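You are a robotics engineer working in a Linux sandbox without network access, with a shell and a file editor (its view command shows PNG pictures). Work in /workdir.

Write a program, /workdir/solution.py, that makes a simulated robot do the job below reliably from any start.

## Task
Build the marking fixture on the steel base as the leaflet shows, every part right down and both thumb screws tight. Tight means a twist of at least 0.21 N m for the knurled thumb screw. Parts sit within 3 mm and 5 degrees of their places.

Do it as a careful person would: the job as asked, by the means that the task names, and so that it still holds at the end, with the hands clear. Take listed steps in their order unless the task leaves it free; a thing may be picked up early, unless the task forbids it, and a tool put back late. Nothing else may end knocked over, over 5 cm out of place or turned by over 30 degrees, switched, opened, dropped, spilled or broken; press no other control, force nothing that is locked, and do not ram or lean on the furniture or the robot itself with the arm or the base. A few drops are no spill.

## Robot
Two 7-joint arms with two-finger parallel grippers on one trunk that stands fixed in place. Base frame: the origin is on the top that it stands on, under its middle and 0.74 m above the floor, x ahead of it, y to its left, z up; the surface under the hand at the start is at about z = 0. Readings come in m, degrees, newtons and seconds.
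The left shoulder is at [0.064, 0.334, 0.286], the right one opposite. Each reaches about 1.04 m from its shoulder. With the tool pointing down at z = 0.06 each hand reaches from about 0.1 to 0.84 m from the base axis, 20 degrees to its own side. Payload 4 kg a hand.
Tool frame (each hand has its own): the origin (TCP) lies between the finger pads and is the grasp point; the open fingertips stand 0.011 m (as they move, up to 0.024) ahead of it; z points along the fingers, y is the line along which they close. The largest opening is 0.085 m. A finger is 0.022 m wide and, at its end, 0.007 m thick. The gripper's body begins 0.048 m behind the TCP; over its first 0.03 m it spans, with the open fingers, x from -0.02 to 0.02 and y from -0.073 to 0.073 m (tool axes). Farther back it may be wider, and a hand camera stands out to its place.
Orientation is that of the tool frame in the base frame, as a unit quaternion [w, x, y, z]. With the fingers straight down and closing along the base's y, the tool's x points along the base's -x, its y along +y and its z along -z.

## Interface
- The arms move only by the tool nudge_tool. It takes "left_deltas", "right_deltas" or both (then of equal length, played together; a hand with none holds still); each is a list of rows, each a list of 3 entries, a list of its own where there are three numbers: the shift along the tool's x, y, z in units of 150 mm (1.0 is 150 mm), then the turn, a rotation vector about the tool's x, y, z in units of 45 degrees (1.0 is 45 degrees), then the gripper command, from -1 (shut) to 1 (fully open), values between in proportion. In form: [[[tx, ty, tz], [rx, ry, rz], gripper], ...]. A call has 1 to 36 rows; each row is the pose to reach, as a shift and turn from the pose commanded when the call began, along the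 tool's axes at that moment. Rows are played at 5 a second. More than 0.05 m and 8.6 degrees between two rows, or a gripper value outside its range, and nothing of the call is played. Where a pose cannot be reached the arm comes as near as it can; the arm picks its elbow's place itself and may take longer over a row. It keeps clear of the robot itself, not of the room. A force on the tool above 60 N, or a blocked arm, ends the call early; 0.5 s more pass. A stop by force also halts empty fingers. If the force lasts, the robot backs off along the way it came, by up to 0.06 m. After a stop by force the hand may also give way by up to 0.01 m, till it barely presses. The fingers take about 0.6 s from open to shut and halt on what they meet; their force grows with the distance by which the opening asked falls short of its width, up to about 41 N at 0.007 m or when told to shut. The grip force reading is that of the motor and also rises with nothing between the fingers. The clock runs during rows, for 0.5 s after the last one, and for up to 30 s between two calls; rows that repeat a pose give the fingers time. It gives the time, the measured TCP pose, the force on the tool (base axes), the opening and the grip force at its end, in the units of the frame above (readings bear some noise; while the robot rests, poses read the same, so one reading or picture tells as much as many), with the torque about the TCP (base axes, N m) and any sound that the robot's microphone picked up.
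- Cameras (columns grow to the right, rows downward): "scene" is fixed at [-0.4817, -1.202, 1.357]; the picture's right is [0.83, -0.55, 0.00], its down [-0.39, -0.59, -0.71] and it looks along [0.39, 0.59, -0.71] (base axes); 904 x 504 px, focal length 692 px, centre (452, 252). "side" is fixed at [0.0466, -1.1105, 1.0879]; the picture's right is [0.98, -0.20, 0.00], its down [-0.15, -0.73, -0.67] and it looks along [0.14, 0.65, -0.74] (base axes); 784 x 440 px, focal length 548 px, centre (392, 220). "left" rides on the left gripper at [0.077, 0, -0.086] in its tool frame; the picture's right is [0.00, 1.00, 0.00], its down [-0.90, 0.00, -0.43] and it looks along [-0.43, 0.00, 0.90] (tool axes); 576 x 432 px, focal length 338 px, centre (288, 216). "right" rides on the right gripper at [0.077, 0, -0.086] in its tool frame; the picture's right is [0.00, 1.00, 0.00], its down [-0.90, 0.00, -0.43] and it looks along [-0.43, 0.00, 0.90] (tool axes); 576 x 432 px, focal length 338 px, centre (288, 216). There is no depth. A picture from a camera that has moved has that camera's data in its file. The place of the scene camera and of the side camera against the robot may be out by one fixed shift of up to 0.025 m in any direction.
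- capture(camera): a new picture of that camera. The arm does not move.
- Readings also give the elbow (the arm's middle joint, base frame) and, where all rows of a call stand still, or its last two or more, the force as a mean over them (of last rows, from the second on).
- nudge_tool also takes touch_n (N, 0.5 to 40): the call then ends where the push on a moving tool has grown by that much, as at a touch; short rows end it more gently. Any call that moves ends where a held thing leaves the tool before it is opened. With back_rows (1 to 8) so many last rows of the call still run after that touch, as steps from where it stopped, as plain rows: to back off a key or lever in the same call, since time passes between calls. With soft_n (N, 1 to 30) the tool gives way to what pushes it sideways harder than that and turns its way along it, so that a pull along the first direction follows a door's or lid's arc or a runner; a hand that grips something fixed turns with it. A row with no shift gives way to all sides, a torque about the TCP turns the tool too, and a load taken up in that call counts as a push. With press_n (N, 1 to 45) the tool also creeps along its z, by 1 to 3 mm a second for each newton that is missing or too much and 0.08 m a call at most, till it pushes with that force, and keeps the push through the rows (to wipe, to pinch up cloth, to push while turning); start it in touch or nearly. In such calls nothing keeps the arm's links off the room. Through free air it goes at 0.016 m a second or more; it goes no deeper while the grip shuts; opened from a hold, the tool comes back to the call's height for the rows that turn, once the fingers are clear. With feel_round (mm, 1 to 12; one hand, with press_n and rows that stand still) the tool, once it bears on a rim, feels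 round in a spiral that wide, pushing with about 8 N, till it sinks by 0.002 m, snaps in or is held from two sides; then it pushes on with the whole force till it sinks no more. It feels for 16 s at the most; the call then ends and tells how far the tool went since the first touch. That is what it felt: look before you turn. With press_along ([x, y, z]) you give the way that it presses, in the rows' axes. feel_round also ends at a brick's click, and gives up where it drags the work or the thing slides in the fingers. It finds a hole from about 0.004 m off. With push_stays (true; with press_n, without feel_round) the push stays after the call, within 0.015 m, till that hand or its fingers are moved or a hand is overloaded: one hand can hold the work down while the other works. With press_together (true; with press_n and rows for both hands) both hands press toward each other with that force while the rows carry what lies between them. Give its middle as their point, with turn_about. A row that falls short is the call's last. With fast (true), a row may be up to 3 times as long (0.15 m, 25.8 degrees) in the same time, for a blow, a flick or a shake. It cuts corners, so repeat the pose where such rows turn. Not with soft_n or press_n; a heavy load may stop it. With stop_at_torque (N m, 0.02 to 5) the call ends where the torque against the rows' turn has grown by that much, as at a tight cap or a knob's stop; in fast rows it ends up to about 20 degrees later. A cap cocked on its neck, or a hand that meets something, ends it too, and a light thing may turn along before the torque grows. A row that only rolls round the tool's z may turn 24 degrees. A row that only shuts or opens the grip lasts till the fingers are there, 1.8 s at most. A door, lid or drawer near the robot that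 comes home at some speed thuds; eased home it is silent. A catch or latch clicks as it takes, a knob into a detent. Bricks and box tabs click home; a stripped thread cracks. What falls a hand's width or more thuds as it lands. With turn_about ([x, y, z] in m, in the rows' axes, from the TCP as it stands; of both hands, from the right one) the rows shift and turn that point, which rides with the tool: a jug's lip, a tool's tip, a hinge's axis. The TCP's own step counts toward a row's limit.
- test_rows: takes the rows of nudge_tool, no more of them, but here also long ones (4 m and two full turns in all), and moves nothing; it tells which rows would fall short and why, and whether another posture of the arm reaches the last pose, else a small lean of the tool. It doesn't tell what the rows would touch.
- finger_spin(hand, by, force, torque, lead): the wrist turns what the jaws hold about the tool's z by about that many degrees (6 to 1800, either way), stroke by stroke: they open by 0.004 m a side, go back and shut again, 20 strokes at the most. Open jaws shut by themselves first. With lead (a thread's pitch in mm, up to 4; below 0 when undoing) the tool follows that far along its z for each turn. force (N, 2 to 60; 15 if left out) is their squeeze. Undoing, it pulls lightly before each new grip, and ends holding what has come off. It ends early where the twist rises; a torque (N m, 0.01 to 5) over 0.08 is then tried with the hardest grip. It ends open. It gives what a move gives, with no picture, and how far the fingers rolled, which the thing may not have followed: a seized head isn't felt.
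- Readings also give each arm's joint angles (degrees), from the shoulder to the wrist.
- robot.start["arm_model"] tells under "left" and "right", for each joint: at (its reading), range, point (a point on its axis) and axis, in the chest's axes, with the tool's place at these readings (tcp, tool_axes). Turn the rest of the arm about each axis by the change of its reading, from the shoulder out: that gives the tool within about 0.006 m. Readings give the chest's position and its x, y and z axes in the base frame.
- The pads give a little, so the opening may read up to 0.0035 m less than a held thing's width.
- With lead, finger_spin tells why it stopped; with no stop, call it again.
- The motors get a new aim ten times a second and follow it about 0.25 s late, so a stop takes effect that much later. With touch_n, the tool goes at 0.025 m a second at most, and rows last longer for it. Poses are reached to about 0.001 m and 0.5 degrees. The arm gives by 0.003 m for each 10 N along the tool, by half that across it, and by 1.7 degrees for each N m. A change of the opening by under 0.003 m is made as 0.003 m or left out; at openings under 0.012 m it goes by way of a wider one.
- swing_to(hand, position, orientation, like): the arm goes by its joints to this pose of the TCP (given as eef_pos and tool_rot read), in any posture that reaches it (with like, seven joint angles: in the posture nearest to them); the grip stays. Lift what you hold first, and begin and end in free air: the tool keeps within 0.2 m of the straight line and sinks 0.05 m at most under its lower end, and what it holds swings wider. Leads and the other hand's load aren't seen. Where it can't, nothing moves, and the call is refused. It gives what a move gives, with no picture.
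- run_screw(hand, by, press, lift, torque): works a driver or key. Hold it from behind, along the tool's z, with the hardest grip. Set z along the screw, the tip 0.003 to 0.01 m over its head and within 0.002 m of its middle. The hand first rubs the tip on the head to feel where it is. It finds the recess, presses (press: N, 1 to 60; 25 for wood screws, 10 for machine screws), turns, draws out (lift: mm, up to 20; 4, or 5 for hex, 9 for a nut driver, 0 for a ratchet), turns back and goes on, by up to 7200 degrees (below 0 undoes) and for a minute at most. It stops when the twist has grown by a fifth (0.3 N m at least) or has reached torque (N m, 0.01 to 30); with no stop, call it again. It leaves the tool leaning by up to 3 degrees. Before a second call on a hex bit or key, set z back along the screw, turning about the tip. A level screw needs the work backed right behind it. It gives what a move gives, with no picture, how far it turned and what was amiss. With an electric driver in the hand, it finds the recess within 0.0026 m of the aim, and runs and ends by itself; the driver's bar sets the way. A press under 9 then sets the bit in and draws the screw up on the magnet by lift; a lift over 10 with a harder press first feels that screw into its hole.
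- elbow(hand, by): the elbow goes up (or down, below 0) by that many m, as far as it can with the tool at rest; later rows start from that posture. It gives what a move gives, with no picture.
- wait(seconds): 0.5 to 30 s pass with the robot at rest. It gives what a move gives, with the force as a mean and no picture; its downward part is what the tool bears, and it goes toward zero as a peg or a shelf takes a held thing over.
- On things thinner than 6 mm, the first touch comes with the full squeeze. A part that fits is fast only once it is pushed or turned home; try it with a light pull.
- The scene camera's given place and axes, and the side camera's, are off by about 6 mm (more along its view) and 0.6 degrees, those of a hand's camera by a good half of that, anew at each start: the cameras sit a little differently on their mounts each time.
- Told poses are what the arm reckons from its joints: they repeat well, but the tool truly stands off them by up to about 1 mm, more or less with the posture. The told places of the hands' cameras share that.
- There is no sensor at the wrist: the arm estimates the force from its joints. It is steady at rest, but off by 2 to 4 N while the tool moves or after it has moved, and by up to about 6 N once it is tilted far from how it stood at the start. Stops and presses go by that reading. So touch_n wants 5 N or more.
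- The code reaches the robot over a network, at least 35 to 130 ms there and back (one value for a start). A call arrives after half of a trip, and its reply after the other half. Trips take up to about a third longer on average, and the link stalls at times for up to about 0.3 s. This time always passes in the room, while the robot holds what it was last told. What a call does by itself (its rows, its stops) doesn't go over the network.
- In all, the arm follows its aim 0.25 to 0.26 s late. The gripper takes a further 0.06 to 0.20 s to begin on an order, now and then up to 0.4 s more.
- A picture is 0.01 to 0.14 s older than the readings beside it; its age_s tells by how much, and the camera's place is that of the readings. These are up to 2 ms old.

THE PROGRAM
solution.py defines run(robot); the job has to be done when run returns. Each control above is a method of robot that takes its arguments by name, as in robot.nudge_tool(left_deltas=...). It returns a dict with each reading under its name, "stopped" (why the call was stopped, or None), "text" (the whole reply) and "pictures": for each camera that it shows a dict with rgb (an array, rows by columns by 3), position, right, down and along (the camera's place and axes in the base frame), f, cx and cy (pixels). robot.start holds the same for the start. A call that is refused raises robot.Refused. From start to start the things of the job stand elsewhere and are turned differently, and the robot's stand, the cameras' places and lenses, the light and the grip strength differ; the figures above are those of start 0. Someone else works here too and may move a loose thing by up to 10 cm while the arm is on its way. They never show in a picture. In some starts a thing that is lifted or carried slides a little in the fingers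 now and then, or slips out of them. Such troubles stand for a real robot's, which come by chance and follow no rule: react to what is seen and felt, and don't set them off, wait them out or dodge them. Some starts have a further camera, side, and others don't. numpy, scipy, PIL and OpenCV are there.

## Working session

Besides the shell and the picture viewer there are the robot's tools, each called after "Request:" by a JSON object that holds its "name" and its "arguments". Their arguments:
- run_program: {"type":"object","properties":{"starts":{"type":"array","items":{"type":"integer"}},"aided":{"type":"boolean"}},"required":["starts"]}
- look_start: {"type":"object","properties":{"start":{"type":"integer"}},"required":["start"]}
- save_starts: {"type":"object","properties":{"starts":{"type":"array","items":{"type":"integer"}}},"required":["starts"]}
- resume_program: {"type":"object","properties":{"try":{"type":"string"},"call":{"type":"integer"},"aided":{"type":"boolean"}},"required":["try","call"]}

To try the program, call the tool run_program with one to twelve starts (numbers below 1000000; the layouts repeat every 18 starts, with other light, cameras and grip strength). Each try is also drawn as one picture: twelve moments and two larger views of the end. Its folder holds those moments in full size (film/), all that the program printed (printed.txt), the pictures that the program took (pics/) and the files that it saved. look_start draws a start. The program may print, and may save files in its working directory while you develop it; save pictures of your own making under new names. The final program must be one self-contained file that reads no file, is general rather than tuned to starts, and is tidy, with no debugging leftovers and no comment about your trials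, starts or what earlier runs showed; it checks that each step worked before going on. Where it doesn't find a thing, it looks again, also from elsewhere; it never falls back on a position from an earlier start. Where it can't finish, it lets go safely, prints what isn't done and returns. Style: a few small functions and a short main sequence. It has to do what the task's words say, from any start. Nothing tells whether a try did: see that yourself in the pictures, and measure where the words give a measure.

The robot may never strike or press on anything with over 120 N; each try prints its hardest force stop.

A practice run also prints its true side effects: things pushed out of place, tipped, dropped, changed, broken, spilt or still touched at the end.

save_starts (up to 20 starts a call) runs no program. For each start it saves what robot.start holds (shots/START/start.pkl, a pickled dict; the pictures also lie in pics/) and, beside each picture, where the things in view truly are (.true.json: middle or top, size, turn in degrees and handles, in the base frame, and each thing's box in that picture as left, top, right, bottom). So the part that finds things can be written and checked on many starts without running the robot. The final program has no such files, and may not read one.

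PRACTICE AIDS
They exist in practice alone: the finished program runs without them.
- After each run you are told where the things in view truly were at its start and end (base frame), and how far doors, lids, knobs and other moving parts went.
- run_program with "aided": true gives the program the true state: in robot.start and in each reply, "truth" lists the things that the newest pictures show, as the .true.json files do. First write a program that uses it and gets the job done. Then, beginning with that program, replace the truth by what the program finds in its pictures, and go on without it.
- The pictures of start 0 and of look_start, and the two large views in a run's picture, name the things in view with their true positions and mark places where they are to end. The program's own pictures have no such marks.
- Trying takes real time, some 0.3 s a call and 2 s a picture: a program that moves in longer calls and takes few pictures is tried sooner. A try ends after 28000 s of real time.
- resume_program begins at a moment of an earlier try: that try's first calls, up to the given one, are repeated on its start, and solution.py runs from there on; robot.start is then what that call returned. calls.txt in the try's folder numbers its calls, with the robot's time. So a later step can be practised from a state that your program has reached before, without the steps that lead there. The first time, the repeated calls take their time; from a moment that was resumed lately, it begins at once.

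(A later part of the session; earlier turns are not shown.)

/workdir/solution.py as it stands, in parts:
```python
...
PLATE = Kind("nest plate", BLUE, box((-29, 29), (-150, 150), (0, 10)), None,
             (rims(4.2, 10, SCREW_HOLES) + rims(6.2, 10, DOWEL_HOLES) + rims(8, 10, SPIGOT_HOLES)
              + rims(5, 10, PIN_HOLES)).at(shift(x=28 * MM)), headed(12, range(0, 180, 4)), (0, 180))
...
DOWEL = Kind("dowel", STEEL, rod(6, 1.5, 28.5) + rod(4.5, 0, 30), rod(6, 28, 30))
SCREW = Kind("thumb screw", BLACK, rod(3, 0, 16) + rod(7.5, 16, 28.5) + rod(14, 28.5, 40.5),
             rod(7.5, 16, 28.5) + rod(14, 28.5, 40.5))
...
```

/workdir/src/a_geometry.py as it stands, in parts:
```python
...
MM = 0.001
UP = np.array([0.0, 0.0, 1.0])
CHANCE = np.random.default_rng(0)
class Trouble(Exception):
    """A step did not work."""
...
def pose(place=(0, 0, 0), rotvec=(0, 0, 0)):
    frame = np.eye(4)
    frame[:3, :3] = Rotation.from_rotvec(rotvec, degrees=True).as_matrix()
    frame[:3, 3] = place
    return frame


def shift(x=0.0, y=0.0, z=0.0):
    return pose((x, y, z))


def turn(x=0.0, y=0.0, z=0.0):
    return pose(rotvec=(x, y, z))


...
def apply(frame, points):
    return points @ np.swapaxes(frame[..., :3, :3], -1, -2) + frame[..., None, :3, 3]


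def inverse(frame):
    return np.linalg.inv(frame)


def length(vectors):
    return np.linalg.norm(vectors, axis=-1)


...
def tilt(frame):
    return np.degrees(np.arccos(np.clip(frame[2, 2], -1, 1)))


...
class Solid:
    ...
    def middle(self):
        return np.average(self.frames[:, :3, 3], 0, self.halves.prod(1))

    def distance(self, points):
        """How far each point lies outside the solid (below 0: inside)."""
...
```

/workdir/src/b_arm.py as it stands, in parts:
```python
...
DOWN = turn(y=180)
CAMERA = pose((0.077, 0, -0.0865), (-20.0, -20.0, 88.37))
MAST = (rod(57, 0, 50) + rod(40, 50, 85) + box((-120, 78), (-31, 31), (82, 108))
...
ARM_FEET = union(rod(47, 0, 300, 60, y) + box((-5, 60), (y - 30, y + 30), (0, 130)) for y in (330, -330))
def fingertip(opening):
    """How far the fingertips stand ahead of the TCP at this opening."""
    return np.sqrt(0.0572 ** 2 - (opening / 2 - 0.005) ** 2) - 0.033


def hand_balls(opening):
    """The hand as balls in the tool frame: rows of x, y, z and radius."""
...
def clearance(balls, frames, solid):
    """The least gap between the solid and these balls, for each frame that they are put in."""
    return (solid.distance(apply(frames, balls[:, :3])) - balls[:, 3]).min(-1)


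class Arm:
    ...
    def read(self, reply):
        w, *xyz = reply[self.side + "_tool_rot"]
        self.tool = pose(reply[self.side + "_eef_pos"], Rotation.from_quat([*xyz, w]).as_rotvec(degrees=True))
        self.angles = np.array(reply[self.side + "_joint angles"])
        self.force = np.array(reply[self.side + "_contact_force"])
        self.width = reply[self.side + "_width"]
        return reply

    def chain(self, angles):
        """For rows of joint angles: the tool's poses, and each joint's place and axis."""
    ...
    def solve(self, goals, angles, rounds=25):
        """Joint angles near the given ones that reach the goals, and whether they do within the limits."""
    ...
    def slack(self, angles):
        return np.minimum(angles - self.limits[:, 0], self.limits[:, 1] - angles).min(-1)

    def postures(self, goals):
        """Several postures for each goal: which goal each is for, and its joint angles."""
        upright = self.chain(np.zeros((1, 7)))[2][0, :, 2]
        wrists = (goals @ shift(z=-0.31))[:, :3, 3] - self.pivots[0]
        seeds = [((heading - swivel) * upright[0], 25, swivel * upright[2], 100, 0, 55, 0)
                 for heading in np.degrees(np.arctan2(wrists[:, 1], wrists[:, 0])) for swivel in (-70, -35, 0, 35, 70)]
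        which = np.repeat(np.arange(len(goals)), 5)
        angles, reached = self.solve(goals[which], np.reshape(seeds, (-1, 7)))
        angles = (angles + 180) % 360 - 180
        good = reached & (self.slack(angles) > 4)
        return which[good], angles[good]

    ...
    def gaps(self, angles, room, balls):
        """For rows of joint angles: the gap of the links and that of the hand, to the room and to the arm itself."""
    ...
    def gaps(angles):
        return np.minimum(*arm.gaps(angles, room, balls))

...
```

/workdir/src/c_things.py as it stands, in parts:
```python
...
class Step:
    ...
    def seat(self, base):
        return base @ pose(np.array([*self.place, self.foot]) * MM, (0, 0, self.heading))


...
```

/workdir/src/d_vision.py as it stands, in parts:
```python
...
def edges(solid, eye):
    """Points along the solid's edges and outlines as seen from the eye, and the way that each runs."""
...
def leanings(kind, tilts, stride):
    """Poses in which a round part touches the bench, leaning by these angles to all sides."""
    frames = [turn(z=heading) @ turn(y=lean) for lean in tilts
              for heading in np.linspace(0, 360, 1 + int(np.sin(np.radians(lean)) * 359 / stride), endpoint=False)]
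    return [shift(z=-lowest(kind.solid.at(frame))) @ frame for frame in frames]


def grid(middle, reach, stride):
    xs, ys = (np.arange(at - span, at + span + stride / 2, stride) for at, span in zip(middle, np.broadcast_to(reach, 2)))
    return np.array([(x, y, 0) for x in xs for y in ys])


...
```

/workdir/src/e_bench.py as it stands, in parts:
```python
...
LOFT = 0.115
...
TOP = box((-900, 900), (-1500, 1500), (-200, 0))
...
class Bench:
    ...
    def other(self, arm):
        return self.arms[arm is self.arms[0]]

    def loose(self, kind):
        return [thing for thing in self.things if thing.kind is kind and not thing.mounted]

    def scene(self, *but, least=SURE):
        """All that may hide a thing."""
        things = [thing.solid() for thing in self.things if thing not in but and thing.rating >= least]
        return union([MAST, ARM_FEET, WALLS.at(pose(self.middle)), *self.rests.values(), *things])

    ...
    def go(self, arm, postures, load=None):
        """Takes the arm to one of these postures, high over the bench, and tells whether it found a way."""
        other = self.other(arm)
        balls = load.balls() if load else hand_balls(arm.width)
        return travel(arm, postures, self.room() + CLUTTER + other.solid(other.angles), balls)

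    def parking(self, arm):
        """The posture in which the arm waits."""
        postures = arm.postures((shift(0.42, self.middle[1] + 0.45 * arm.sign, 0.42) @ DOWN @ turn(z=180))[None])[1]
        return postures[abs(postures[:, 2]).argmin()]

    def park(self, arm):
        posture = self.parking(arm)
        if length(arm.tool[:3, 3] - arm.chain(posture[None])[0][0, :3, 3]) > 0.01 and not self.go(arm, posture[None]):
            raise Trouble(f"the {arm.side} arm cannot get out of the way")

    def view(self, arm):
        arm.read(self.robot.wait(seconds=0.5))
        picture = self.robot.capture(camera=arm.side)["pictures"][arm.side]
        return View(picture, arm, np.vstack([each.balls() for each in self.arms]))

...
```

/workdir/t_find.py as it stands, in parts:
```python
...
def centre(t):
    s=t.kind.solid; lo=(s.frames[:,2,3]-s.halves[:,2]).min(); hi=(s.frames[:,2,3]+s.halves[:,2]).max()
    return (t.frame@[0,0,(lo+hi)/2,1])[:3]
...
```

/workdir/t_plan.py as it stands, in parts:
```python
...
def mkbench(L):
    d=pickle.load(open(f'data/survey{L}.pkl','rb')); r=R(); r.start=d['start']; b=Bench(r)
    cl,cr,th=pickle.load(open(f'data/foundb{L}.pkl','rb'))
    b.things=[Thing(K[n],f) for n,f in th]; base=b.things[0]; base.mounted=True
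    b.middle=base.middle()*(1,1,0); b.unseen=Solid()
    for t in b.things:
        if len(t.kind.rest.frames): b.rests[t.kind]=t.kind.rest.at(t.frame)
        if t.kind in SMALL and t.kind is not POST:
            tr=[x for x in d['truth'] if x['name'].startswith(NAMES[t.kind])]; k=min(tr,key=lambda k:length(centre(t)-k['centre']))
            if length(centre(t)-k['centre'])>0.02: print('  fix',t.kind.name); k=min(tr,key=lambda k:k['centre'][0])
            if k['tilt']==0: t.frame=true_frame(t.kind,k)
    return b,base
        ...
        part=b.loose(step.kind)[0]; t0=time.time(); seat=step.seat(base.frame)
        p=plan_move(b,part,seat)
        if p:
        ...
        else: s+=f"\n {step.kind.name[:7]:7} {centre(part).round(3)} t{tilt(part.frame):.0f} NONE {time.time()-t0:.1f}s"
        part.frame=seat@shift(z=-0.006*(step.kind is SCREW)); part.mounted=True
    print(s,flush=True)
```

```bash
cd /workdir && cat > /tmp/d.py <<'E'
import sys; sys.path.insert(0,'/workdir')
from t_plan import *
b,base=mkbench(6); a=b.arms[0]
print(a.chain(np.zeros((1,7)))[1][0], a.chain(np.zeros((1,7)))[0][0][:3,3])
hb=hand_balls(0.06)
for lean in (0,15,30):
 for r in (0.12,0.15,0.18,0.2,0.22,0.25,0.28):
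  for z in (0.03,0.135):
    goals=np.array([shift(0.064+r,0.334,z)@turn(y=lean)@DOWN@turn(z=k) for k in (90,180)])
    seeds=np.array([[0,25,0,100,0,55,0.]]*2); q,ok=a.solve(goals,seeds)
    w,an=a.postures(goals)
    print(lean,r,z,q[0].round(),ok,np.array(a.gaps(q,TOP,hb)).round(3).tolist(),len(w), a.slack(an).round() if len(w) else '')
E
OMP_NUM_THREADS=1 python /tmp/d.py
```

```text
[[0.06   0.3299 0.1574]
 [0.06   0.3353 0.2857]
 [0.06   0.3417 0.4961]
 [0.06   0.3352 0.7065]
 [0.06   0.3289 0.915 ]
 [0.06   0.3287 1.0209]
 [0.06   0.3284 1.1884]] [0.0599 0.3284 1.3304]
0 0.12 0.03 [-10.  35. -12. 167. -19. -22. -73.] [ True  True] [[0.032, 0.032], [0.007, 0.012]] 0 
0 0.12 0.135 [ 12.  -8.  12. 153.   3.  35. -92.] [ True  True] [[0.025, 0.026], [0.007, 0.018]] 0 
0 0.15 0.03 [ -8.  31.  -9. 160. -23. -12. -67.] [ True  True] [[0.062, 0.062], [0.012, 0.012]] 0 
0 0.15 0.135 [ 14.  -3.  15. 149.   2.  34. -90.] [ True  True] [[0.052, 0.055], [0.037, 0.048]] 0 
0 0.18 0.03 [ -4.  29.  -4. 155. -25.  -4. -64.] [ True  True] [[0.088, 0.088], [0.012, 0.012]] 0 
0 0.18 0.135 [ 15.   1.  17. 146.  -1.  34. -87.] [ True  True] [[0.076, 0.082], [0.067, 0.078]] 0 
0 0.2 0.03 [ -2.  29.   0. 151. -25.   0. -63.] [ True  True] [[0.105, 0.105], [0.012, 0.012]] 0 
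0 0.2 0.135 [ 16.   4.  18. 143.  -2.  34. -86.] [ True  True] [[0.093, 0.099], [0.087, 0.098]] 2 [4. 4.]
0 0.22 0.03 [  1.  29.   3. 147. -25.   4. -63.] [ True  True] [[0.122, 0.122], [0.012, 0.012]] 0 
0 0.22 0.135 [ 16.   6.  19. 140.  -4.  34. -84.] [ True  True] [[0.111, 0.117], [0.107, 0.117]] 10 [7. 6. 5. 4. 4. 7. 7. 6. 5. 4.]
0 0.25 0.03 [  4.  30.   7. 142. -25.   9. -64.] [ True  True] [[0.127, 0.127], [0.012, 0.012]] 0 
0 0.25 0.135 [ 16.  10.  20. 135.  -6.  36. -82.] [ True  True] [[0.138, 0.143], [0.117, 0.117]] 10 [11. 11. 10.  9.  9. 12. 11. 10.  9.  9.]
0 0.28 0.03 [  7.  31.  11. 137. -24.  14. -64.] [ True  True] [[0.127, 0.127], [0.012, 0.012]] 10 [9. 8. 8. 8. 7. 9. 9. 8. 8. 8.]
0 0.28 0.135 [ 16.  13.  21. 131.  -8.  37. -80.] [ True  True] [[0.163, 0.165], [0.117, 0.117]] 10 [16. 15. 14. 14. 13. 16. 16. 15. 14. 14.]
15 0.12 0.03 [  5.  32.   9. 152. -20.  12. -67.] [ True  True] [[0.069, 0.069], [0.003, 0.009]] 0 
15 0.12 0.135 [ 17.   6.  20. 144.  -1.  46. -85.] [ True  True] [[0.036, 0.058], [0.023, 0.045]] 0 
15 0.15 0.03 [  8.  32.  12. 146. -18.  18. -68.] [ True  True] [[0.099, 0.099], [0.003, 0.009]] 0 
15 0.15 0.135 [ 17.   9.  21. 139.  -3.  47. -84.] [ True  True] [[0.061, 0.088], [0.053, 0.075]] 10 [8. 7. 6. 5. 4. 8. 7. 6. 5. 5.]
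15 0.18 0.03 [ 10.  33.  14. 141. -18.  23. -69.] [ True  True] [[0.122, 0.122], [0.003, 0.009]] 6 [5. 5. 4. 5. 5. 4.]
15 0.18 0.135 [ 17.  13.  21. 135.  -4.  49. -82.] [ True  True] [[0.088, 0.118], [0.083, 0.105]] 10 [12. 11. 10.  9.  9. 12. 12. 11. 10.  9.]
15 0.2 0.03 [ 11.  33.  16. 137. -17.  26. -70.] [ True  True] [[0.122, 0.122], [0.003, 0.009]] 10 [9. 8. 8. 7. 7. 9. 9. 8. 7. 7.]
15 0.2 0.135 [ 17.  15.  21. 131.  -5.  50. -81.] [ True  True] [[0.106, 0.136], [0.103, 0.114]] 10 [15. 14. 14. 13. 12. 15. 15. 14. 13. 13.]
15 0.22 0.03 [ 11.  34.  16. 134. -17.  29. -70.] [ True  True] [[0.122, 0.122], [0.003, 0.009]] 10 [12. 12. 11. 11. 10. 13. 12. 12. 11. 11.]
15 0.22 0.135 [ 17.  17.  22. 128.  -6.  51. -80.] [ True  True] [[0.125, 0.151], [0.108, 0.114]] 10 [19. 18. 17. 16. 16. 19. 18. 17. 17. 16.]
15 0.25 0.03 [ 12.  36.  17. 128. -17.  33. -71.] [ True  True] [[0.122, 0.122], [0.003, 0.009]] 10 [18. 17. 17. 16. 16. 18. 18. 17. 17. 16.]
15 0.25 0.135 [ 16.  20.  22. 123.  -7.  53. -79.] [ True  True] [[0.153, 0.174], [0.108, 0.114]] 10 [24. 23. 22. 21. 21. 24. 23. 22. 22. 21.]
15 0.28 0.03 [ 12.  38.  18. 123. -17.  37. -72.] [ True  True] [[0.122, 0.122], [0.003, 0.009]] 10 [23. 23. 22. 22. 21. 24. 23. 23. 22. 22.]
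15 0.28 0.135 [ 16.  23.  22. 118.  -9.  56. -79.] [ True  True] [[0.181, 0.193], [0.108, 0.114]] 10 [29. 28. 27. 26. 26. 29. 28. 28. 27. 26.]
30 0.12 0.03 [ 11.  40.  16. 139. -15.  34. -71.] [ True  True] [[0.103, 0.103], [-0.004, 0.009]] 10 [7. 7. 6. 5. 5. 8. 7. 7. 6. 5.]
30 0.12 0.135 [ 16.  19.  22. 135.  -5.  57. -80.] [ True  True] [[0.052, 0.09], [0.034, 0.061]] 10 [12. 11. 10.  9.  9. 12. 12. 11. 10.  9.]
30 0.15 0.03 [ 12.  40.  18. 133. -14.  39. -72.] [ True  True] [[0.108, 0.108], [-0.004, 0.009]] 10 [13. 12. 12. 11. 11. 13. 13. 12. 11. 11.]
30 0.15 0.135 [ 16.  22.  22. 130.  -6.  60. -79.] [ True  True] [[0.079, 0.117], [0.064, 0.091]] 10 [17. 16. 15. 15. 14. 17. 17. 16. 15. 14.]
30 0.18 0.03 [ 13.  41.  18. 128. -14.  43. -72.] [ True  True] [[0.108, 0.108], [-0.004, 0.009]] 10 [18. 18. 17. 16. 16. 19. 18. 18. 17. 16.]
30 0.18 0.135 [ 16.  25.  22. 124.  -7.  63. -79.] [ True  True] [[0.106, 0.141], [0.094, 0.114]] 10 [22. 21. 21. 20. 19. 22. 22. 21. 20. 20.]
30 0.2 0.03 [ 13.  42.  19. 124. -14.  46. -73.] [ True  True] [[0.108, 0.108], [-0.004, 0.009]] 10 [22. 21. 21. 20. 20. 22. 22. 21. 21. 20.]
30 0.2 0.135 [ 16.  27.  22. 121.  -7.  64. -78.] [ True  True] [[0.125, 0.158], [0.101, 0.114]] 10 [26. 25. 24. 23. 23. 26. 26. 25. 24. 23.]
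30 0.22 0.03 [ 13.  43.  19. 121. -14.  49. -73.] [ True  True] [[0.108, 0.108], [-0.004, 0.009]] 10 [26. 25. 24. 24. 23. 26. 26. 25. 24. 24.]
30 0.22 0.135 [ 16.  29.  22. 117.  -8.  66. -78.] [ True  True] [[0.14, 0.174], [0.101, 0.114]] 10 [29. 29. 28. 27. 27. 30. 29. 28. 28. 27.]
30 0.25 0.03 [ 13.  45.  20. 115. -14.  54. -73.] [ True  True] [[0.108, 0.108], [-0.004, 0.009]] 10 [31. 31. 30. 30. 29. 32. 31. 31. 30. 30.]
30 0.25 0.135 [ 15.  31.  23. 112.  -8.  69. -78.] [ True  True] [[0.163, 0.194], [0.101, 0.114]] 10 [35. 34. 33. 33. 32. 35. 35. 34. 33. 33.]
30 0.28 0.03 [ 13.  47.  20. 109. -14.  58. -74.] [ True  True] [[0.108, 0.108], [-0.004, 0.009]] 10 [37. 37. 36. 35. 35. 38. 37. 37. 36. 36.]
30 0.28 0.135 [ 15.  34.  23. 106.  -9.  73. -77.] [ True  True] [[0.185, 0.209], [0.101, 0.114]] 10 [41. 40. 39. 38. 30. 40. 40. 40. 39. 38.]
```

```bash
cd /workdir && python - <<'E'
p='src/e_bench.py'; s=open(p).read()
i=s.index("    def parking(self"); j=s.index("    def view(self")
s=s[:i]+'''    def park(self, arm):
        if abs(arm.angles - PARKED).max() > 15 and not self.go(arm, PARKED[None]):
            raise Trouble(f"the {arm.side} arm cannot get out of the way")

'''+s[j:]
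open(p,'w').write(s)
p='src/b_arm.py'; s=open(p).read()
s=s.replace("CAMERA = ","PARKED = np.array([0.0, -30, 0, 55, 0, 95, 0])\nCAMERA = ",1)
s=s.replace("self.slack(angles) > 4)\n        return which","self.slack(angles) > 3)\n        return which")
open(p,'w').write(s)
E
cat > src/f_grips.py <<'E'
# ---------------------------------------------------------------- choosing a grip

SPARE, BACK = 0.014, 0.07
PITCHES = (0, 5, 10, 15, 22, 30, 45, 60, 75, 90, 110, 130)


@dataclass(eq=False)
class Grip:
    """A way to hold a part: its width between the fingers, its pose in the tool's frame, and how slight the hold is."""
    kind: Kind
    width: float
    held: np.ndarray
    cost: float = 0.0

    def tool(self, frame):
        return frame @ inverse(self.held)

    def balls(self):
        """The shut hand and the part in it."""
        outline = edges(self.kind.solid, np.ones(3))[0]
        return np.vstack([hand_balls(self.width), np.pad(apply(self.held, outline[::3]), ((0, 0), (0, 1)))])


@dataclass(eq=False)
class Access:
    """How an arm gets at a part: the part's pose, and the postures over it with the open and with the loaded hand."""
    cost: float
    frame: np.ndarray
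    empty: np.ndarray
    loaded: np.ndarray


@functools.cache
def grips(kind):
    """The ways to hold this kind."""
    found = {}
    for (width, low, high, heading), pitch, way, beyond in itertools.product(kind.holds, PITCHES, (1, -1), (4, 9, 14)):
        faces, hand = np.arange(low + 0.5, high)[:, None] * MM * UP, hand_balls(width * MM)
        for height in range(low, high, 2 + (high - low) // 15):
            tips = turn(z=heading) @ shift(z=height * MM) @ DOWN @ turn(y=way * pitch) @ shift(z=beyond * MM)
            x, _, z = apply(inverse(tips), faces).T / MM
            contact = (np.clip((10 - abs(x)) / 4, 0, 1) * np.clip(-z / 3, 0, 1) * (z > -36)).sum()
            tool = tips @ shift(z=-fingertip(width * MM))
            if contact > 5 and clearance(hand[hand[:, 3] > 0], tool, kind.solid) > 0:
                found[tuple((tool / MM).round().flat)] = Grip(kind, width * MM, inverse(tool), 8 / contact + beyond / 500)
    return list(found.values())


def lofted(tools, balls):
    """These tool poses, raised till the balls are above all that stands loose on the bench."""
    raised = tools.copy()
    raised[..., 2, 3] += np.maximum(LOFT - (apply(tools, balls[:, :3])[..., 2] - balls[:, 3]).min(-1), 0)
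    return raised


def lean_costs(grip, frames):
    """For each pose of the part: how far the hand leans."""
    leans = np.degrees(np.arccos(np.clip(-grip.tool(frames)[:, 2, 2], -1, 1)))
    return np.where(leans < 80, leans / 200 + (leans / 100) ** 2, np.inf)


def hand_costs(grip, frames, room):
    """For each pose of the part: how far the hand leans, and how near it comes to other things there and on its way."""
    tools, shut, wide = grip.tool(frames), hand_balls(grip.width), hand_balls(grip.width + SPARE)
    for balls in (shut, wide):
        balls[:, 3] += 0.05 * np.maximum(-balls[:, 2], 0)
    leans, gaps = lean_costs(grip, frames), np.zeros(len(tools))
    fits = np.nonzero(leans < np.inf)[0]
    for balls, solid in ((shut, TOP), (shut, room), (wide, room)):
        fits = fits[clearance(balls, tools[fits], solid) > 1.5 * MM] if len(fits) else fits
    if len(fits):
        coming = [shift(z=up) @ tools[fits] @ shift(z=-back) for back, up in ((0.008, 0), (0.025, 0), (0.045, 0), (BACK, 0), (BACK, 0.03))]
        going = [shift(z=up) @ tools[fits] for up in (0.008, 0.03, 0.06, 0.1)]
        gaps[fits] = np.minimum(clearance(wide, np.array(coming), room).min(0), clearance(shut, np.array(going), room).min(0))
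    return np.where(gaps > 2 * MM, leans + np.maximum(1 - gaps / 0.009, 0) ** 2, np.inf)


def access(arm, grip, frames, costs, room):
    """The arm's best way to get at the part in one of these poses, or None."""
    tried = np.argsort(costs + CHANCE.uniform(0, 0.05, len(costs)))[:min(30, np.isfinite(costs).sum())]
    which, angles = arm.postures(grip.tool(frames[tried]))
    if not len(which):
        return None
    frames, costs, wide = frames[tried[which]], costs[tried[which]], hand_balls(grip.width + SPARE)
    tools = grip.tool(frames)
    hovers = tools @ shift(z=-BACK)
    ends = [arm.solve(goals, angles, 8) for goals in (lofted(hovers, wide), lofted(tools, grip.balls()), hovers)]
    postures = [angles] + [posture for posture, _ in ends]
    gap = np.min([arm.gaps(posture, room, wide[wide[:, 3] > 0.015]) for posture in postures], (0, 1))
    slack = np.min([arm.slack(posture) for posture in postures], 0)
    costs = (costs + np.maximum(1 - gap / 0.05, 0) ** 2 + np.maximum(1 - slack / 12, 0) ** 2 + (angles[:, 2] / 200) ** 2
             + np.maximum(-arm.sign * tools[:, 1, 3], 0) + CHANCE.uniform(0, 0.05, len(which)))
    costs[(gap < 0.012) | (slack < 3) | ~np.all([reached for _, reached in ends], 0)] = np.inf
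    best = costs.argmin()
    return Access(costs[best], frames[best], ends[0][0][best], ends[1][0][best]) if costs[best] < np.inf else None


def likenesses(kind, frame):
    """All poses that are the same to the part as this one."""
    if len(kind.turns) > 2 and 3 < tilt(frame) < 177:
        frame = frame @ turn(z=np.degrees(np.arctan2(frame[2, 1], frame[2, 0])))
    return frame @ np.array(kind.turns)


def plan_move(bench, part, goals):
    """The cost, the arm, the grip and the two accesses that best take the part to one of the goals."""
    room, best = bench.room(part), (np.inf,)
    rooms = {arm: room + bench.other(arm).solid(PARKED) for arm in bench.arms}
    ends = [np.concatenate([likenesses(part.kind, frame) for frame in frames]) for frames in ([part.frame], goals)]
    least = {grip: grip.cost + sum(lean_costs(grip, frames).min() for frames in ends) for grip in grips(part.kind)}
    for grip in sorted(least, key=least.get):
        bound, costs = least[grip] + 0.2, []
        for frames in ends:
            if bound < best[0]:
                costs.append(hand_costs(grip, frames, room + ARM_FEET))
                bound += costs[-1].min() - lean_costs(grip, frames).min()
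        for arm in bench.arms if bound < best[0] else []:
            pick = access(arm, grip, ends[0], costs[0], rooms[arm])
            place = pick and access(arm, grip, ends[1], costs[1], rooms[arm])
            if place and grip.cost + pick.cost + place.cost < best[0]:
                best = grip.cost + pick.cost + place.cost, arm, grip, pick, place
    return best


def free_poses(bench, part):
    """Poses in which the part can rest in the open, to be taken again from there."""
    places = grid(bench.middle[:2] + (0.15, 0), (0.2, 0.54), 0.02)
    space = (bench.scene(part, least=-np.inf) + bench.unseen).distance(places + 5 * MM * UP)
    reach = np.minimum(*(length(places - arm.pivots[0] * (1, 1, 0)) for arm in bench.arms))
    merits = np.minimum(space, 0.12) - 0.5 * np.maximum(abs(reach - 0.42) - 0.1, 0) - 0.05 * length(places - part.middle())
    stances = leanings(part.kind, (90,), 45) if part.kind is SCREW else [np.eye(4)]
    return [pose(places[merits.argmax()]) @ stance for stance in stances]
E
python - <<'E'
p='/workdir/t_plan.py'; s=open(p).read()
i=s.index("        p=plan_move"); j=s.index("        part.frame=seat@")
s=s[:i]+'''        def desc(p):
            if len(p)==1: return 'NONE'
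            c,arm,g,pick,place=p; t1,t2=pick.frame@inverse(g.held),place.frame@inverse(g.held)
            return f"C{c:.2f} {arm.side[0]} g{g.cost:.2f} c{pick.cost:.2f}/{place.cost:.2f} lean{180-tilt(t1):.0f}/{180-tilt(t2):.0f} tip{(inverse(g.held)@[0,0,fingertip(g.width),1])[2]*1000:.0f} j3 {pick.empty[2]:.0f}/{place.empty[2]:.0f}"
        p=plan_move(b,part,[seat]); s+=f"\\n {step.kind.name[:7]:7} {centre(part).round(2)[:2]} t{tilt(part.frame):.0f} {desc(p)} {time.time()-t0:.0f}s"
        if p[0]>3:
            t0=time.time(); p=plan_move(b,part,free_poses(b,part)); s+=f" VIA {desc(p)} {time.time()-t0:.0f}s"
            if len(p)>1: part.frame=p[4].frame; p=plan_move(b,part,[seat]); s+=f" {centre(part).round(2)[:2]} {desc(p)}"
'''+s[j:]
open(p,'w').write(s)
E
cat > tp.sh <<'E'
OMP_NUM_THREADS=1 python t_plan.py 0 1 2 3 4 5 6 7 8 > /tmp/p1.txt & OMP_NUM_THREADS=1 python t_plan.py 9 10 11 12 13 14 15 16 17 > /tmp/p2.txt; wait; cat /tmp/p1.txt /tmp/p2.txt | awk '/^L/||/NONE/||/fix/||/VIA/{print;next}{split($0,a," C"); if (a[2]+0>2.2 || $NF+0>20) print}'
E
time sh tp.sh
```

```text
L0
 thumb s [ 0.44 -0.58] t90 C2.29 r g0.78 c0.77/0.74 lean30/60 tip26 j3 -1/-11 3s
 spigot  [0.23 0.39] t0 C2.32 r g1.45 c0.81/0.06 lean10/10 tip14 j3 -4/-4 2s
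 brass p [0.23 0.05] t156 NONE 0s VIA NONE 0s
  fix dowel
L1
 dowel   [ 0.21 -0.34] t0 NONE 1s VIA NONE 1s
 thumb s [ 0.54 -0.36] t90 C3.14 r g0.74 c0.36/2.03 lean15/75 tip32 j3 22/-93 1s VIA C0.77 r g0.74 c0.03/0.00 lean0/0 tip35 j3 -32/-3 0s [ 0.56 -0.48] C1.61 r g0.74 c0.44/0.43 lean45/45 tip28 j3 -22/0
L2
 thumb s [ 0.24 -0.42] t90 NONE 0s VIA C1.06 r g0.75 c0.17/0.15 lean20/20 tip38 j3 -1/2 3s [ 0.24 -0.57] C2.43 l g0.74 c1.06/0.64 lean45/45 tip28 j3 -17/2
 spigot  [0.19 0.44] t0 NONE 4s VIA C1.27 l g0.74 c0.37/0.16 lean22/22 tip8 j3 -3/-3 9s [0.58 0.2 ] C1.09 l g1.07 c0.01/0.01 lean0/0 tip12 j3 11/-1
L3
 thumb s [ 0.47 -0.36] t90 C2.47 r g0.81 c0.21/1.45 lean21/75 tip36 j3 -7/12 1s
 spigot  [0.18 0.48] t0 NONE 5s VIA C1.18 l g0.74 c0.27/0.17 lean22/22 tip6 j3 -3/-2 7s [0.32 0.52] C1.26 l g1.07 c0.17/0.01 lean0/0 tip12 j3 -20/4
L4
 thumb s [ 0.4  -0.52] t90 C2.33 r g0.76 c0.90/0.68 lean30/60 tip31 j3 -37/-13 5s
L5
 spigot  [0.17 0.36] t0 C2.30 r g1.45 c0.72/0.12 lean10/10 tip14 j3 0/2 4s
L6
 thumb s [ 0.4  -0.35] t106 NONE 0s VIA C1.12 r g0.75 c0.22/0.14 lean4/20 tip38 j3 23/1 1s [ 0.39 -0.58] C2.26 r g0.75 c0.11/1.40 lean15/75 tip33 j3 -42/75
L7
 thumb s [ 0.47 -0.54] t90 C2.36 r g0.82 c1.29/0.24 lean60/30 tip30 j3 15/-2 1s
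L8
 thumb s [ 0.21 -0.3 ] t90 C2.28 l g0.77 c0.80/0.71 lean30/60 tip29 j3 14/-10 4s
 spigot  [0.16 0.4 ] t0 C2.21 r g1.45 c0.65/0.11 lean10/10 tip14 j3 4/-16 4s
L9
L10
 spigot  [0.09 0.23] t0 C2.21 r g1.45 c0.68/0.08 lean10/10 tip14 j3 0/6 2s
L11
 dowel   [ 0.14 -0.34] t0 NONE 2s VIA C1.71 r g0.44 c0.74/0.53 lean50/50 tip17 j3 -47/-16 4s [ 0.19 -0.63] C0.79 r g0.78 c0.00/0.01 lean0/0 tip17 j3 -19/-23
 thumb s [ 0.49 -0.47] t90 C2.66 r g0.96 c0.10/1.60 lean15/75 tip38 j3 0/-54 2s
 thumb s [ 0.47 -0.34] t90 NONE 0s VIA C1.07 r g0.74 c0.32/0.00 lean0/0 tip33 j3 -46/6 1s [ 0.54 -0.5 ] C1.72 r g0.74 c0.53/0.45 lean45/45 tip28 j3 -8/-27
L12
 spigot  [0.16 0.38] t0 C2.28 r g1.45 c0.76/0.07 lean10/10 tip14 j3 -8/-3 3s
L13
 nest pl [0.35 0.35] t0 NONE 0s VIA NONE 0s
 spigot  [0.11 0.52] t0 C2.32 l g1.45 c0.72/0.15 lean10/10 tip14 j3 -78/-53 5s
L14
 thumb s [ 0.28 -0.42] t90 C2.59 r g0.75 c0.41/1.43 lean21/75 tip34 j3 -43/58 3s
 brass p [0.24 0.36] t90 NONE 0s VIA NONE 0s
L15
L16
 thumb s [ 0.48 -0.48] t90 C2.38 r g0.75 c0.25/1.38 lean21/75 tip34 j3 21/52 2s
 thumb s [ 0.51 -0.4 ] t90 C2.84 r g0.74 c0.11/1.99 lean15/75 tip32 j3 -25/-95 1s
 spigot  [0.18 0.47] t0 NONE 5s VIA C1.24 l g0.74 c0.34/0.17 lean22/22 tip6 j3 -4/24 8s [0.57 0.42] C1.08 l g1.07 c0.00/0.00 lean0/0 tip12 j3 6/17
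L17
 thumb s [ 0.37 -0.42] t90 C2.40 r g1.34 c0.29/0.77 lean33/60 tip37 j3 8/16 1s
real	6m6.687s
user	12m2.758s
sys	0m1.482s
```

```bash
cd /workdir && python - <<'E'
p='src/f_grips.py'; s=open(p).read()
s=s.replace("(1, -1), (4, 9, 14))","(1, -1), (-3, 0, 4, 9, 14))")
s=s.replace("(np.clip((10 - abs(x)) / 4, 0, 1) * np.clip(-z / 3, 0, 1) * (z > -36)).sum()","np.clip(np.min([11 - abs(x), -z, 37 + z], 0) / 3, 0, 1).sum()")
s=s.replace("8 / contact + beyond / 500","8 / contact + abs(beyond - 7) / 200")
s=s.replace('''def plan_move(bench, part, goals):
    """The cost, the arm, the grip and the two accesses that best take the part to one of the goals."""''','''def plan_move(bench, part, starts, goals):
    """The cost, the arm, the grip and the two accesses that best take the part from one of these poses to one of those."""''').replace("for frames in ([part.frame], goals)]","for frames in (starts, goals)]")
open(p,'w').write(s)
E
cat > /tmp/d.py <<'E'
import sys; sys.path.insert(0,'/workdir')
from t_plan import *
for L,si,kind in ((1,0,DOWEL),(13,2,PLATE)):
  b,base=mkbench(L)
  for step in STEPS[:si]:
    part=b.loose(step.kind)[0]; part.frame=step.seat(base.frame); part.mounted=True
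  part=min(b.loose(kind),key=lambda t:t.frame[0,3]); print(part.frame)
  room=b.room(part); ends=[likenesses(kind,f) for f in (part.frame,STEPS[si].seat(base.frame))]
  print([(t.kind.name,t.middle().round(3),round(float(t.solid().distance(part.middle())),3)) for t in b.things])
  n=0
  for g in sorted(grips(kind),key=lambda g:g.cost)[::7 if kind is DOWEL else 1]:
        c=[hand_costs(g,e,room+ARM_FEET) for e in ends]
        r=[[None if x is None else round(float(x.cost),2) for x in [access(a,g,e,cc,room) if np.isfinite(cc).any() else None for a in b.arms]] for e,cc in zip(ends,c)]
        t=inverse(g.held)
        if np.isfinite(c[0]).any() or np.isfinite(c[1]).any(): n+=1; print(f'{g.cost:.2f} lean {180-tilt(t):.0f}',(t@[0,0,fingertip(g.width),1])[:3]*1000,np.isfinite(c[0]).sum(),np.isfinite(c[1]).sum(),r)
        if n>8: break
E
OMP_NUM_THREADS=1 python /tmp/d.py
```

```text
  fix dowel
[[-0.2756 -0.9613  0.      0.212 ]
 [ 0.9613 -0.2756  0.     -0.336 ]
 [ 0.      0.      1.      0.    ]
 [ 0.      0.      0.      1.    ]]
[('steel base', array([0.292, 0.045, 0.009]), 0.211), ('leaflet', array([ 0.607, -0.023,  0.084]), 0.357), ('beam shield', array([ 0.291, -0.187,  0.049]), 0.144), ('nest plate', array([0.385, 0.285, 0.017]), 0.609), ('screw block', array([ 0.377, -0.31 ,  0.009]), 0.06), ('spigot block', array([0.375, 0.426, 0.008]), 0.707), ('grooved post', array([ 0.457, -0.34 ,  0.051]), 0.235), ('grooved post', array([ 0.457, -0.28 ,  0.05 ]), 0.239), ('spigot', array([0.647, 0.35 , 0.015]), 0.788), ('spigot', array([0.345, 0.566, 0.015]), 0.888), ('spigot', array([0.192, 0.41 , 0.015]), 0.722), ('thumb screw', array([ 0.289, -0.446,  0.014]), 0.105), ('thumb screw', array([ 0.544, -0.353,  0.012]), 0.305), ('brass pin', array([0.461, 0.08 , 0.021]), 0.478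), ('brass pin', array([0.424, 0.116, 0.021]), 0.493), ('brass pin', array([0.43 , 0.359, 0.021]), 0.722), ('dowel', array([ 0.212, -0.336,  0.015]), -0.006), ('dowel', array([ 0.212, -0.336,  0.015]), -0.006)]
1.10 lean 5 [ 0.  0. 20.] 0 24 [[None, None], [0.1, 0.18]]
1.14 lean 15 [ 0.7765  0.     19.8978] 0 24 [[None, None], [0.11, 0.25]]
1.42 lean 22 [ 1.4984  0.     22.2913] 0 24 [[None, None], [0.16, 0.31]]
1.46 lean 10 [-0.6946  0.     22.0608] 0 24 [[None, None], [0.07, 0.21]]
[[-0.0022 -1.     -0.0002  0.3538]
 [ 1.     -0.0022 -0.      0.3452]
 [ 0.     -0.0002  1.      0.0135]
 [ 0.      0.      0.      1.    ]]
[('steel base', array([0.241, 0.095, 0.009]), 0.091), ('leaflet', array([0.615, 0.051, 0.083]), 0.19), ('beam shield', array([ 0.354, -0.134,  0.049]), 0.473), ('nest plate', array([0.354, 0.345, 0.018]), -0.005), ('screw block', array([ 0.39 , -0.253,  0.009]), 0.539), ('spigot block', array([0.328, 0.477, 0.009]), 0.075), ('grooved post', array([ 0.472, -0.23 ,  0.05 ]), 0.573), ('grooved post', array([ 0.467, -0.29 ,  0.05 ]), 0.631), ('spigot', array([0.112, 0.515, 0.015]), 0.272), ('spigot', array([0.558, 0.447, 0.015]), 0.204), ('spigot', array([0.427, 0.182, 0.015]), 0.155), ('thumb screw', array([ 0.24 , -0.309,  0.015]), 0.638), ('thumb screw', array([ 0.071, -0.162,  0.02 ]), 0.564), ('brass pin', array([0.34 , 0.402, 0.021]), 0.052), ('brass pin', array([0.486, 0.224, 0.021]), 0.173), ('brass pin', array([0.363, 0.215, 0.021]), 0.124), ('dowel', array([0.199, 0.203, 0.018]), 0.204), ('dowel', array([ 0.199, -0.013,  0.018]), 0.384)]
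1.25 lean 0 [0. 0. 2.] 0 1 [[None, None], [0.11, 0.1]]
1.25 lean 0 [-0. -0.  2.] 0 1 [[None, None], [0.12, 0.11]]
1.50 lean 0 [-0. -0.  3.] 0 1 [[None, None], [0.11, 0.14]]
1.50 lean 0 [0. 0. 3.] 0 1 [[None, None], [0.14, 0.1]]
1.51 lean 5 [0.     0.2615 2.9886] 0 1 [[None, None], [0.48, 0.15]]
1.51 lean 5 [-0.     -0.2615  2.9886] 1 1 [[0.54, None], [0.04, 0.13]]
1.51 lean 5 [-0.     -0.2615  2.9886] 1 1 [[0.57, None], [0.07, 0.13]]
1.51 lean 5 [0.     0.2615 2.9886] 0 1 [[None, None], [0.52, 0.15]]
```

```bash
cd /workdir && python - <<'E'
p='src/f_grips.py'; s=open(p).read()
s=s.replace("SPARE, BACK = 0.014, 0.07","SPARE, BACK = 0.012, 0.07")
i=s.index("@functools.cache\ndef grips"); j=s.index("def lofted")
s=s[:i]+'''@functools.cache
def grips(kind):
    """The ways to hold this kind."""
    found = {}
    for (width, low, high, heading), pitch, way, beyond in itertools.product(kind.holds, PITCHES, (1, -1), (-3, 0, 4, 9, 14)):
        faces, hand = np.arange(low + 0.5, high)[:, None] * MM * UP, hand_balls(width * MM)
        for height, aside in itertools.product(range(low, high, 2 + (high - low) // 15), (0, 14, -14) if kind is PLATE else (0,)):
            tips = shift(z=height * MM) @ DOWN @ turn(y=way * pitch) @ shift(z=beyond * MM)
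            x, _, z = apply(inverse(tips), faces).T / MM
            contact = np.clip(np.min([11 - abs(x), -z, 37 + z], 0) / 3, 0, 1).sum()
            tool = turn(z=heading) @ shift(x=aside * MM) @ tips @ shift(z=-fingertip(width * MM))
            if contact > 5 and clearance(hand[hand[:, 3] > 0], tool, kind.solid) > 0:
                cost = 8 / contact + abs(beyond - 7) / 200 + abs(aside) / 25
                found[tuple((tool / MM).round().flat)] = Grip(kind, width * MM, inverse(tool), cost)
    return list(found.values())


'''+s[j:]
s=s.replace('''def plan_move(bench, part, starts, goals):
    """The cost, the arm, the grip and the two accesses that best take the part from one of these poses to one of those."""
    room, best = bench.room(part), (np.inf,)''','''def plan_move(bench, part, starts, goals):
    """The best way to take the part from one of these poses to one of those."""
    room, best = bench.room(part), Move()''').replace("best[0]","best.cost").replace("best = grip.cost + pick.cost + place.cost, arm, grip, pick, place","best = Move(grip.cost + pick.cost + place.cost, arm, grip, pick, place)")
s=s.replace('''@functools.cache
def grips''','''@dataclass(eq=False)
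class Move:
    cost: float = np.inf
    arm: Arm = None
    grip: Grip = None
    pick: Access = None
    place: Access = None


@functools.cache
def grips''')
s+='''

def choose_move(bench, part, seat):
    """The move that takes the part to its seat or, where that is awkward, to a handier pose first; and which it is."""
    direct = plan_move(bench, part, [part.frame], [seat])
    if direct.cost > 2.2:
        poses = free_poses(bench, part)
        onward = plan_move(bench, part, poses, [seat])
        if onward.cost < direct.cost - 0.5:
            for goals in ([onward.pick.frame], poses):
                aside = plan_move(bench, part, [part.frame], goals)
                if aside.cost < direct.cost - 0.5:
                    return aside, False
    if direct.arm is None:
        raise Trouble(f"there is no room to take the {part.kind.name}")
    return direct, True
'''
open(p,'w').write(s)
p='/workdir/t_plan.py'; s=open(p).read()
i=s.index("        def desc"); j=s.index("        part.frame=seat@")
s=s[:i]+'''        def desc(p):
            c,arm,g,pick,place=p.cost,p.arm,p.grip,p.pick,p.place; t1,t2=pick.frame@inverse(g.held),place.frame@inverse(g.held)
            return f"C{c:.2f} {arm.side[0]} g{g.cost:.2f} c{pick.cost:.2f}/{place.cost:.2f} lean{180-tilt(t1):.0f}/{180-tilt(t2):.0f} tip{(inverse(g.held)@[0,0,fingertip(g.width),1])[2]*1000:.0f} j3 {pick.empty[2]:.0f}/{place.empty[2]:.0f}"
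        s+=f"\\n {step.kind.name[:7]:7} {centre(part).round(2)[:2]} t{tilt(part.frame):.0f}"
        try:
          for k in range(3):
            p,ok=choose_move(b,part,seat); s+=' '+desc(p)
            if ok: break
            part.frame=p.place.frame; s+=f" VIA {centre(part).round(2)[:2]}"
        except Trouble: s+=' NONE'
        s+=f' {time.time()-t0:.0f}s'
'''+s[j:]
s=s.replace("k=min(tr,key=lambda k:k['centre'][0])","k=max(tr,key=lambda k:k['centre'][0])")
open(p,'w').write(s)
E
time sh tp.sh
```

```text
L0
 spigot  [0.23 0.39] t0 C1.27 l g0.74 c0.28/0.25 lean30/30 tip8 j3 -2/-4 VIA [0.52 0.32] C1.17 l g1.08 c0.00/0.09 lean0/0 tip12 j3 8/4 16s
 brass p [0.23 0.05] t156 NONE 15s
  fix dowel
L1
 thumb s [ 0.54 -0.36] t90 C0.80 r g0.74 c0.05/0.01 lean0/0 tip33 j3 -7/11 VIA [ 0.55 -0.47] C1.66 r g0.74 c0.47/0.44 lean45/45 tip26 j3 -14/-25 2s
L2
 thumb s [ 0.24 -0.42] t90 C1.13 r g0.74 c0.15/0.24 lean20/20 tip38 j3 -1/-15 VIA [ 0.26 -0.6 ] C1.63 r g0.74 c0.45/0.43 lean45/45 tip26 j3 18/0 3s
 spigot  [0.19 0.44] t0 C1.29 l g0.74 c0.39/0.16 lean22/22 tip6 j3 -3/38 VIA [0.58 0.2 ] C1.09 l g1.08 c0.00/0.00 lean0/0 tip12 j3 -3/9 23s
L3
 thumb s [ 0.47 -0.36] t90 C0.88 r g0.74 c0.12/0.03 lean15/0 tip33 j3 26/-16 VIA [ 0.54 -0.45] C1.64 r g0.74 c0.47/0.43 lean45/45 tip26 j3 9/0 1s
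 spigot  [0.18 0.48] t0 C1.19 l g0.74 c0.28/0.17 lean22/22 tip6 j3 -3/-7 VIA [0.32 0.52] C1.26 l g1.08 c0.18/0.01 lean0/0 tip12 j3 9/-6 16s
L4
L5
 spigot  [0.17 0.36] t0 C1.47 r g0.74 c0.57/0.16 lean22/22 tip6 j3 11/2 VIA [ 0.3  -0.54] C1.15 r g1.08 c0.00/0.07 lean0/0 tip12 j3 17/9 24s
L6
 thumb s [ 0.4  -0.35] t106 C1.11 r g0.76 c0.18/0.16 lean4/20 tip40 j3 23/17 VIA [ 0.39 -0.61] C1.75 r g0.74 c0.48/0.53 lean45/45 tip26 j3 16/2 2s
L7
L8
 spigot  [0.16 0.4 ] t0 C1.45 r g0.74 c0.65/0.07 lean10/10 tip7 j3 5/7 VIA [ 0.58 -0.22] C1.13 r g1.08 c0.00/0.05 lean0/0 tip12 j3 -3/5 26s
L9
L10
L11
 dowel   [ 0.14 -0.34] t0 C1.66 r g0.40 c0.74/0.53 lean50/50 tip17 j3 -47/17 VIA [ 0.19 -0.63] C0.78 r g0.77 c0.00/0.01 lean0/0 tip17 j3 -7/13 19s
 thumb s [ 0.49 -0.47] t90 C0.82 r g0.74 c0.06/0.01 lean0/0 tip33 j3 -1/-17 VIA [ 0.55 -0.51] C1.67 r g0.74 c0.44/0.49 lean45/45 tip26 j3 6/1 4s
 thumb s [ 0.47 -0.34] t90 C1.07 r g0.75 c0.30/0.02 lean0/0 tip31 j3 -27/-7 VIA [ 0.55 -0.51] C1.62 r g0.74 c0.44/0.44 lean45/45 tip26 j3 6/-27 2s
L12
 spigot  [0.16 0.38] t0 C1.51 r g0.74 c0.61/0.16 lean22/22 tip6 j3 13/13 VIA [ 0.52 -0.43] C1.11 r g1.08 c0.00/0.02 lean0/0 tip12 j3 7/-0 24s
L13
 spigot  [0.11 0.52] t0 C1.17 l g0.74 c0.33/0.10 lean15/15 tip6 j3 -47/-23 VIA [0.43 0.02] C1.27 r g1.08 c0.02/0.17 lean0/0 tip12 j3 -3/12 19s
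L14
 thumb s [ 0.28 -0.42] t90 C0.89 r g0.74 c0.11/0.03 lean15/0 tip33 j3 31/39 VIA [ 0.36 -0.49] C1.82 r g0.74 c0.45/0.62 lean45/45 tip28 j3 19/-24 5s
 brass p [0.24 0.36] t90 NONE 8s
L15
L16
 thumb s [ 0.48 -0.48] t90 C0.93 r g0.74 c0.18/0.01 lean0/0 tip35 j3 -27/6 VIA [ 0.46 -0.56] C1.77 r g0.74 c0.45/0.58 lean45/45 tip26 j3 9/26 3s
 thumb s [ 0.51 -0.4 ] t90 C0.79 r g0.74 c0.01/0.04 lean0/0 tip33 j3 -26/-16 VIA [ 0.55 -0.44] C1.62 r g0.74 c0.44/0.43 lean45/45 tip26 j3 8/0 2s
 spigot  [0.18 0.47] t0 C1.19 l g0.74 c0.29/0.16 lean22/22 tip6 j3 -3/24 VIA [0.57 0.42] C1.09 l g1.08 c0.00/0.01 lean0/0 tip12 j3 5/-0 21s
L17
real	8m39.014s
user	16m45.007s
sys	0m2.385s
```

```bash
cd /workdir && ls runs/015_start5 runs/015_start5/pics | head -40; cat runs/015_start5/pics/*.json | head -c 900; grep -h spin runs/01[34]_start5/printed.txt | head; df -h /workdir | tail -1; du -sh runs; cat runs/015_start5/calls.txt | tail -5
```

```text
runs/015_start5:
calls.txt
film
film.png
log.pkl
pics
printed.txt
solution.py

runs/015_start5/pics:
159_right.json
159_right.png
178_right.json
178_right.png
184_right.json
184_right.png
189_right.json
189_right.png
195_right.json
195_right.png
199_right.json
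199_right.png
206_right.json
206_right.png
210_right.json
210_right.png
217_right.json
217_right.png
221_right.json
221_right.png
227_right.json
227_right.png
231_right.json
231_right.png
240_right.json
240_right.png
{"position": [0.3129, 0.068, 0.2143], "right": [-0.783, -0.6221, -0.003], "down": [-0.5581, 0.7003, 0.4451], "along": [-0.2747, 0.3502, -0.8955], "f": 338.2, "cx": 288.0, "cy": 216.0, "age_s": 0.042}{"position": [0.4568, -0.4046, 0.2555], "right": [-1.0, 0.0016, 0.0003], "down": [0.0015, 0.9046, 0.4263], "along": [0.0004, 0.4263, -0.9046], "f": 338.2, "cx": 288.0, "cy": 216.0, "age_s": 0.024}{"position": [0.4558, -0.4067, 0.2853], "right": [-1.0, -0.0072, -0.0055], "down": [-0.0088, 0.9031, 0.4295], "along": [0.0019, 0.4295, -0.9031], "f": 338.2, "cx": 288.0, "cy": 216.0, "age_s": 0.043}{"position": [0.3371, 0.039, 0.2149], "right": [-1.0, 0.0066, -0.0078], "down": [0.0026, 0.9033, 0.4289], "along": [0.0099, 0.4289, -0.9033], "f": 338.2, "cx": 288.0, "cy": 216.0, "age_s": 0.054}{"position": [0.3339, 0.042, 0.2559], "right": [-0.9999, 0.0009, -0.0138], "down": [-0.0049, 0.9094, 0.4157], "spin [-0.2 -1.9 -2.4] 0.042 278.9 fingers rolled: 1030.0 | strokes: 6
spin [ 0.1 -1.7 -3.6] 0.0425 345.3 fingers rolled: 681.0 | strokes: 6 | stopped: the twist at the wrist rose to the torque asked for
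/dev/vda        252G  2.4G   79G   3% /
559M	runs
201 477.3 s nudge_tool
202 478.5 s nudge_tool
203 479.5 s wait
204 479.6 s capture
205 482.4 s swing_to
```

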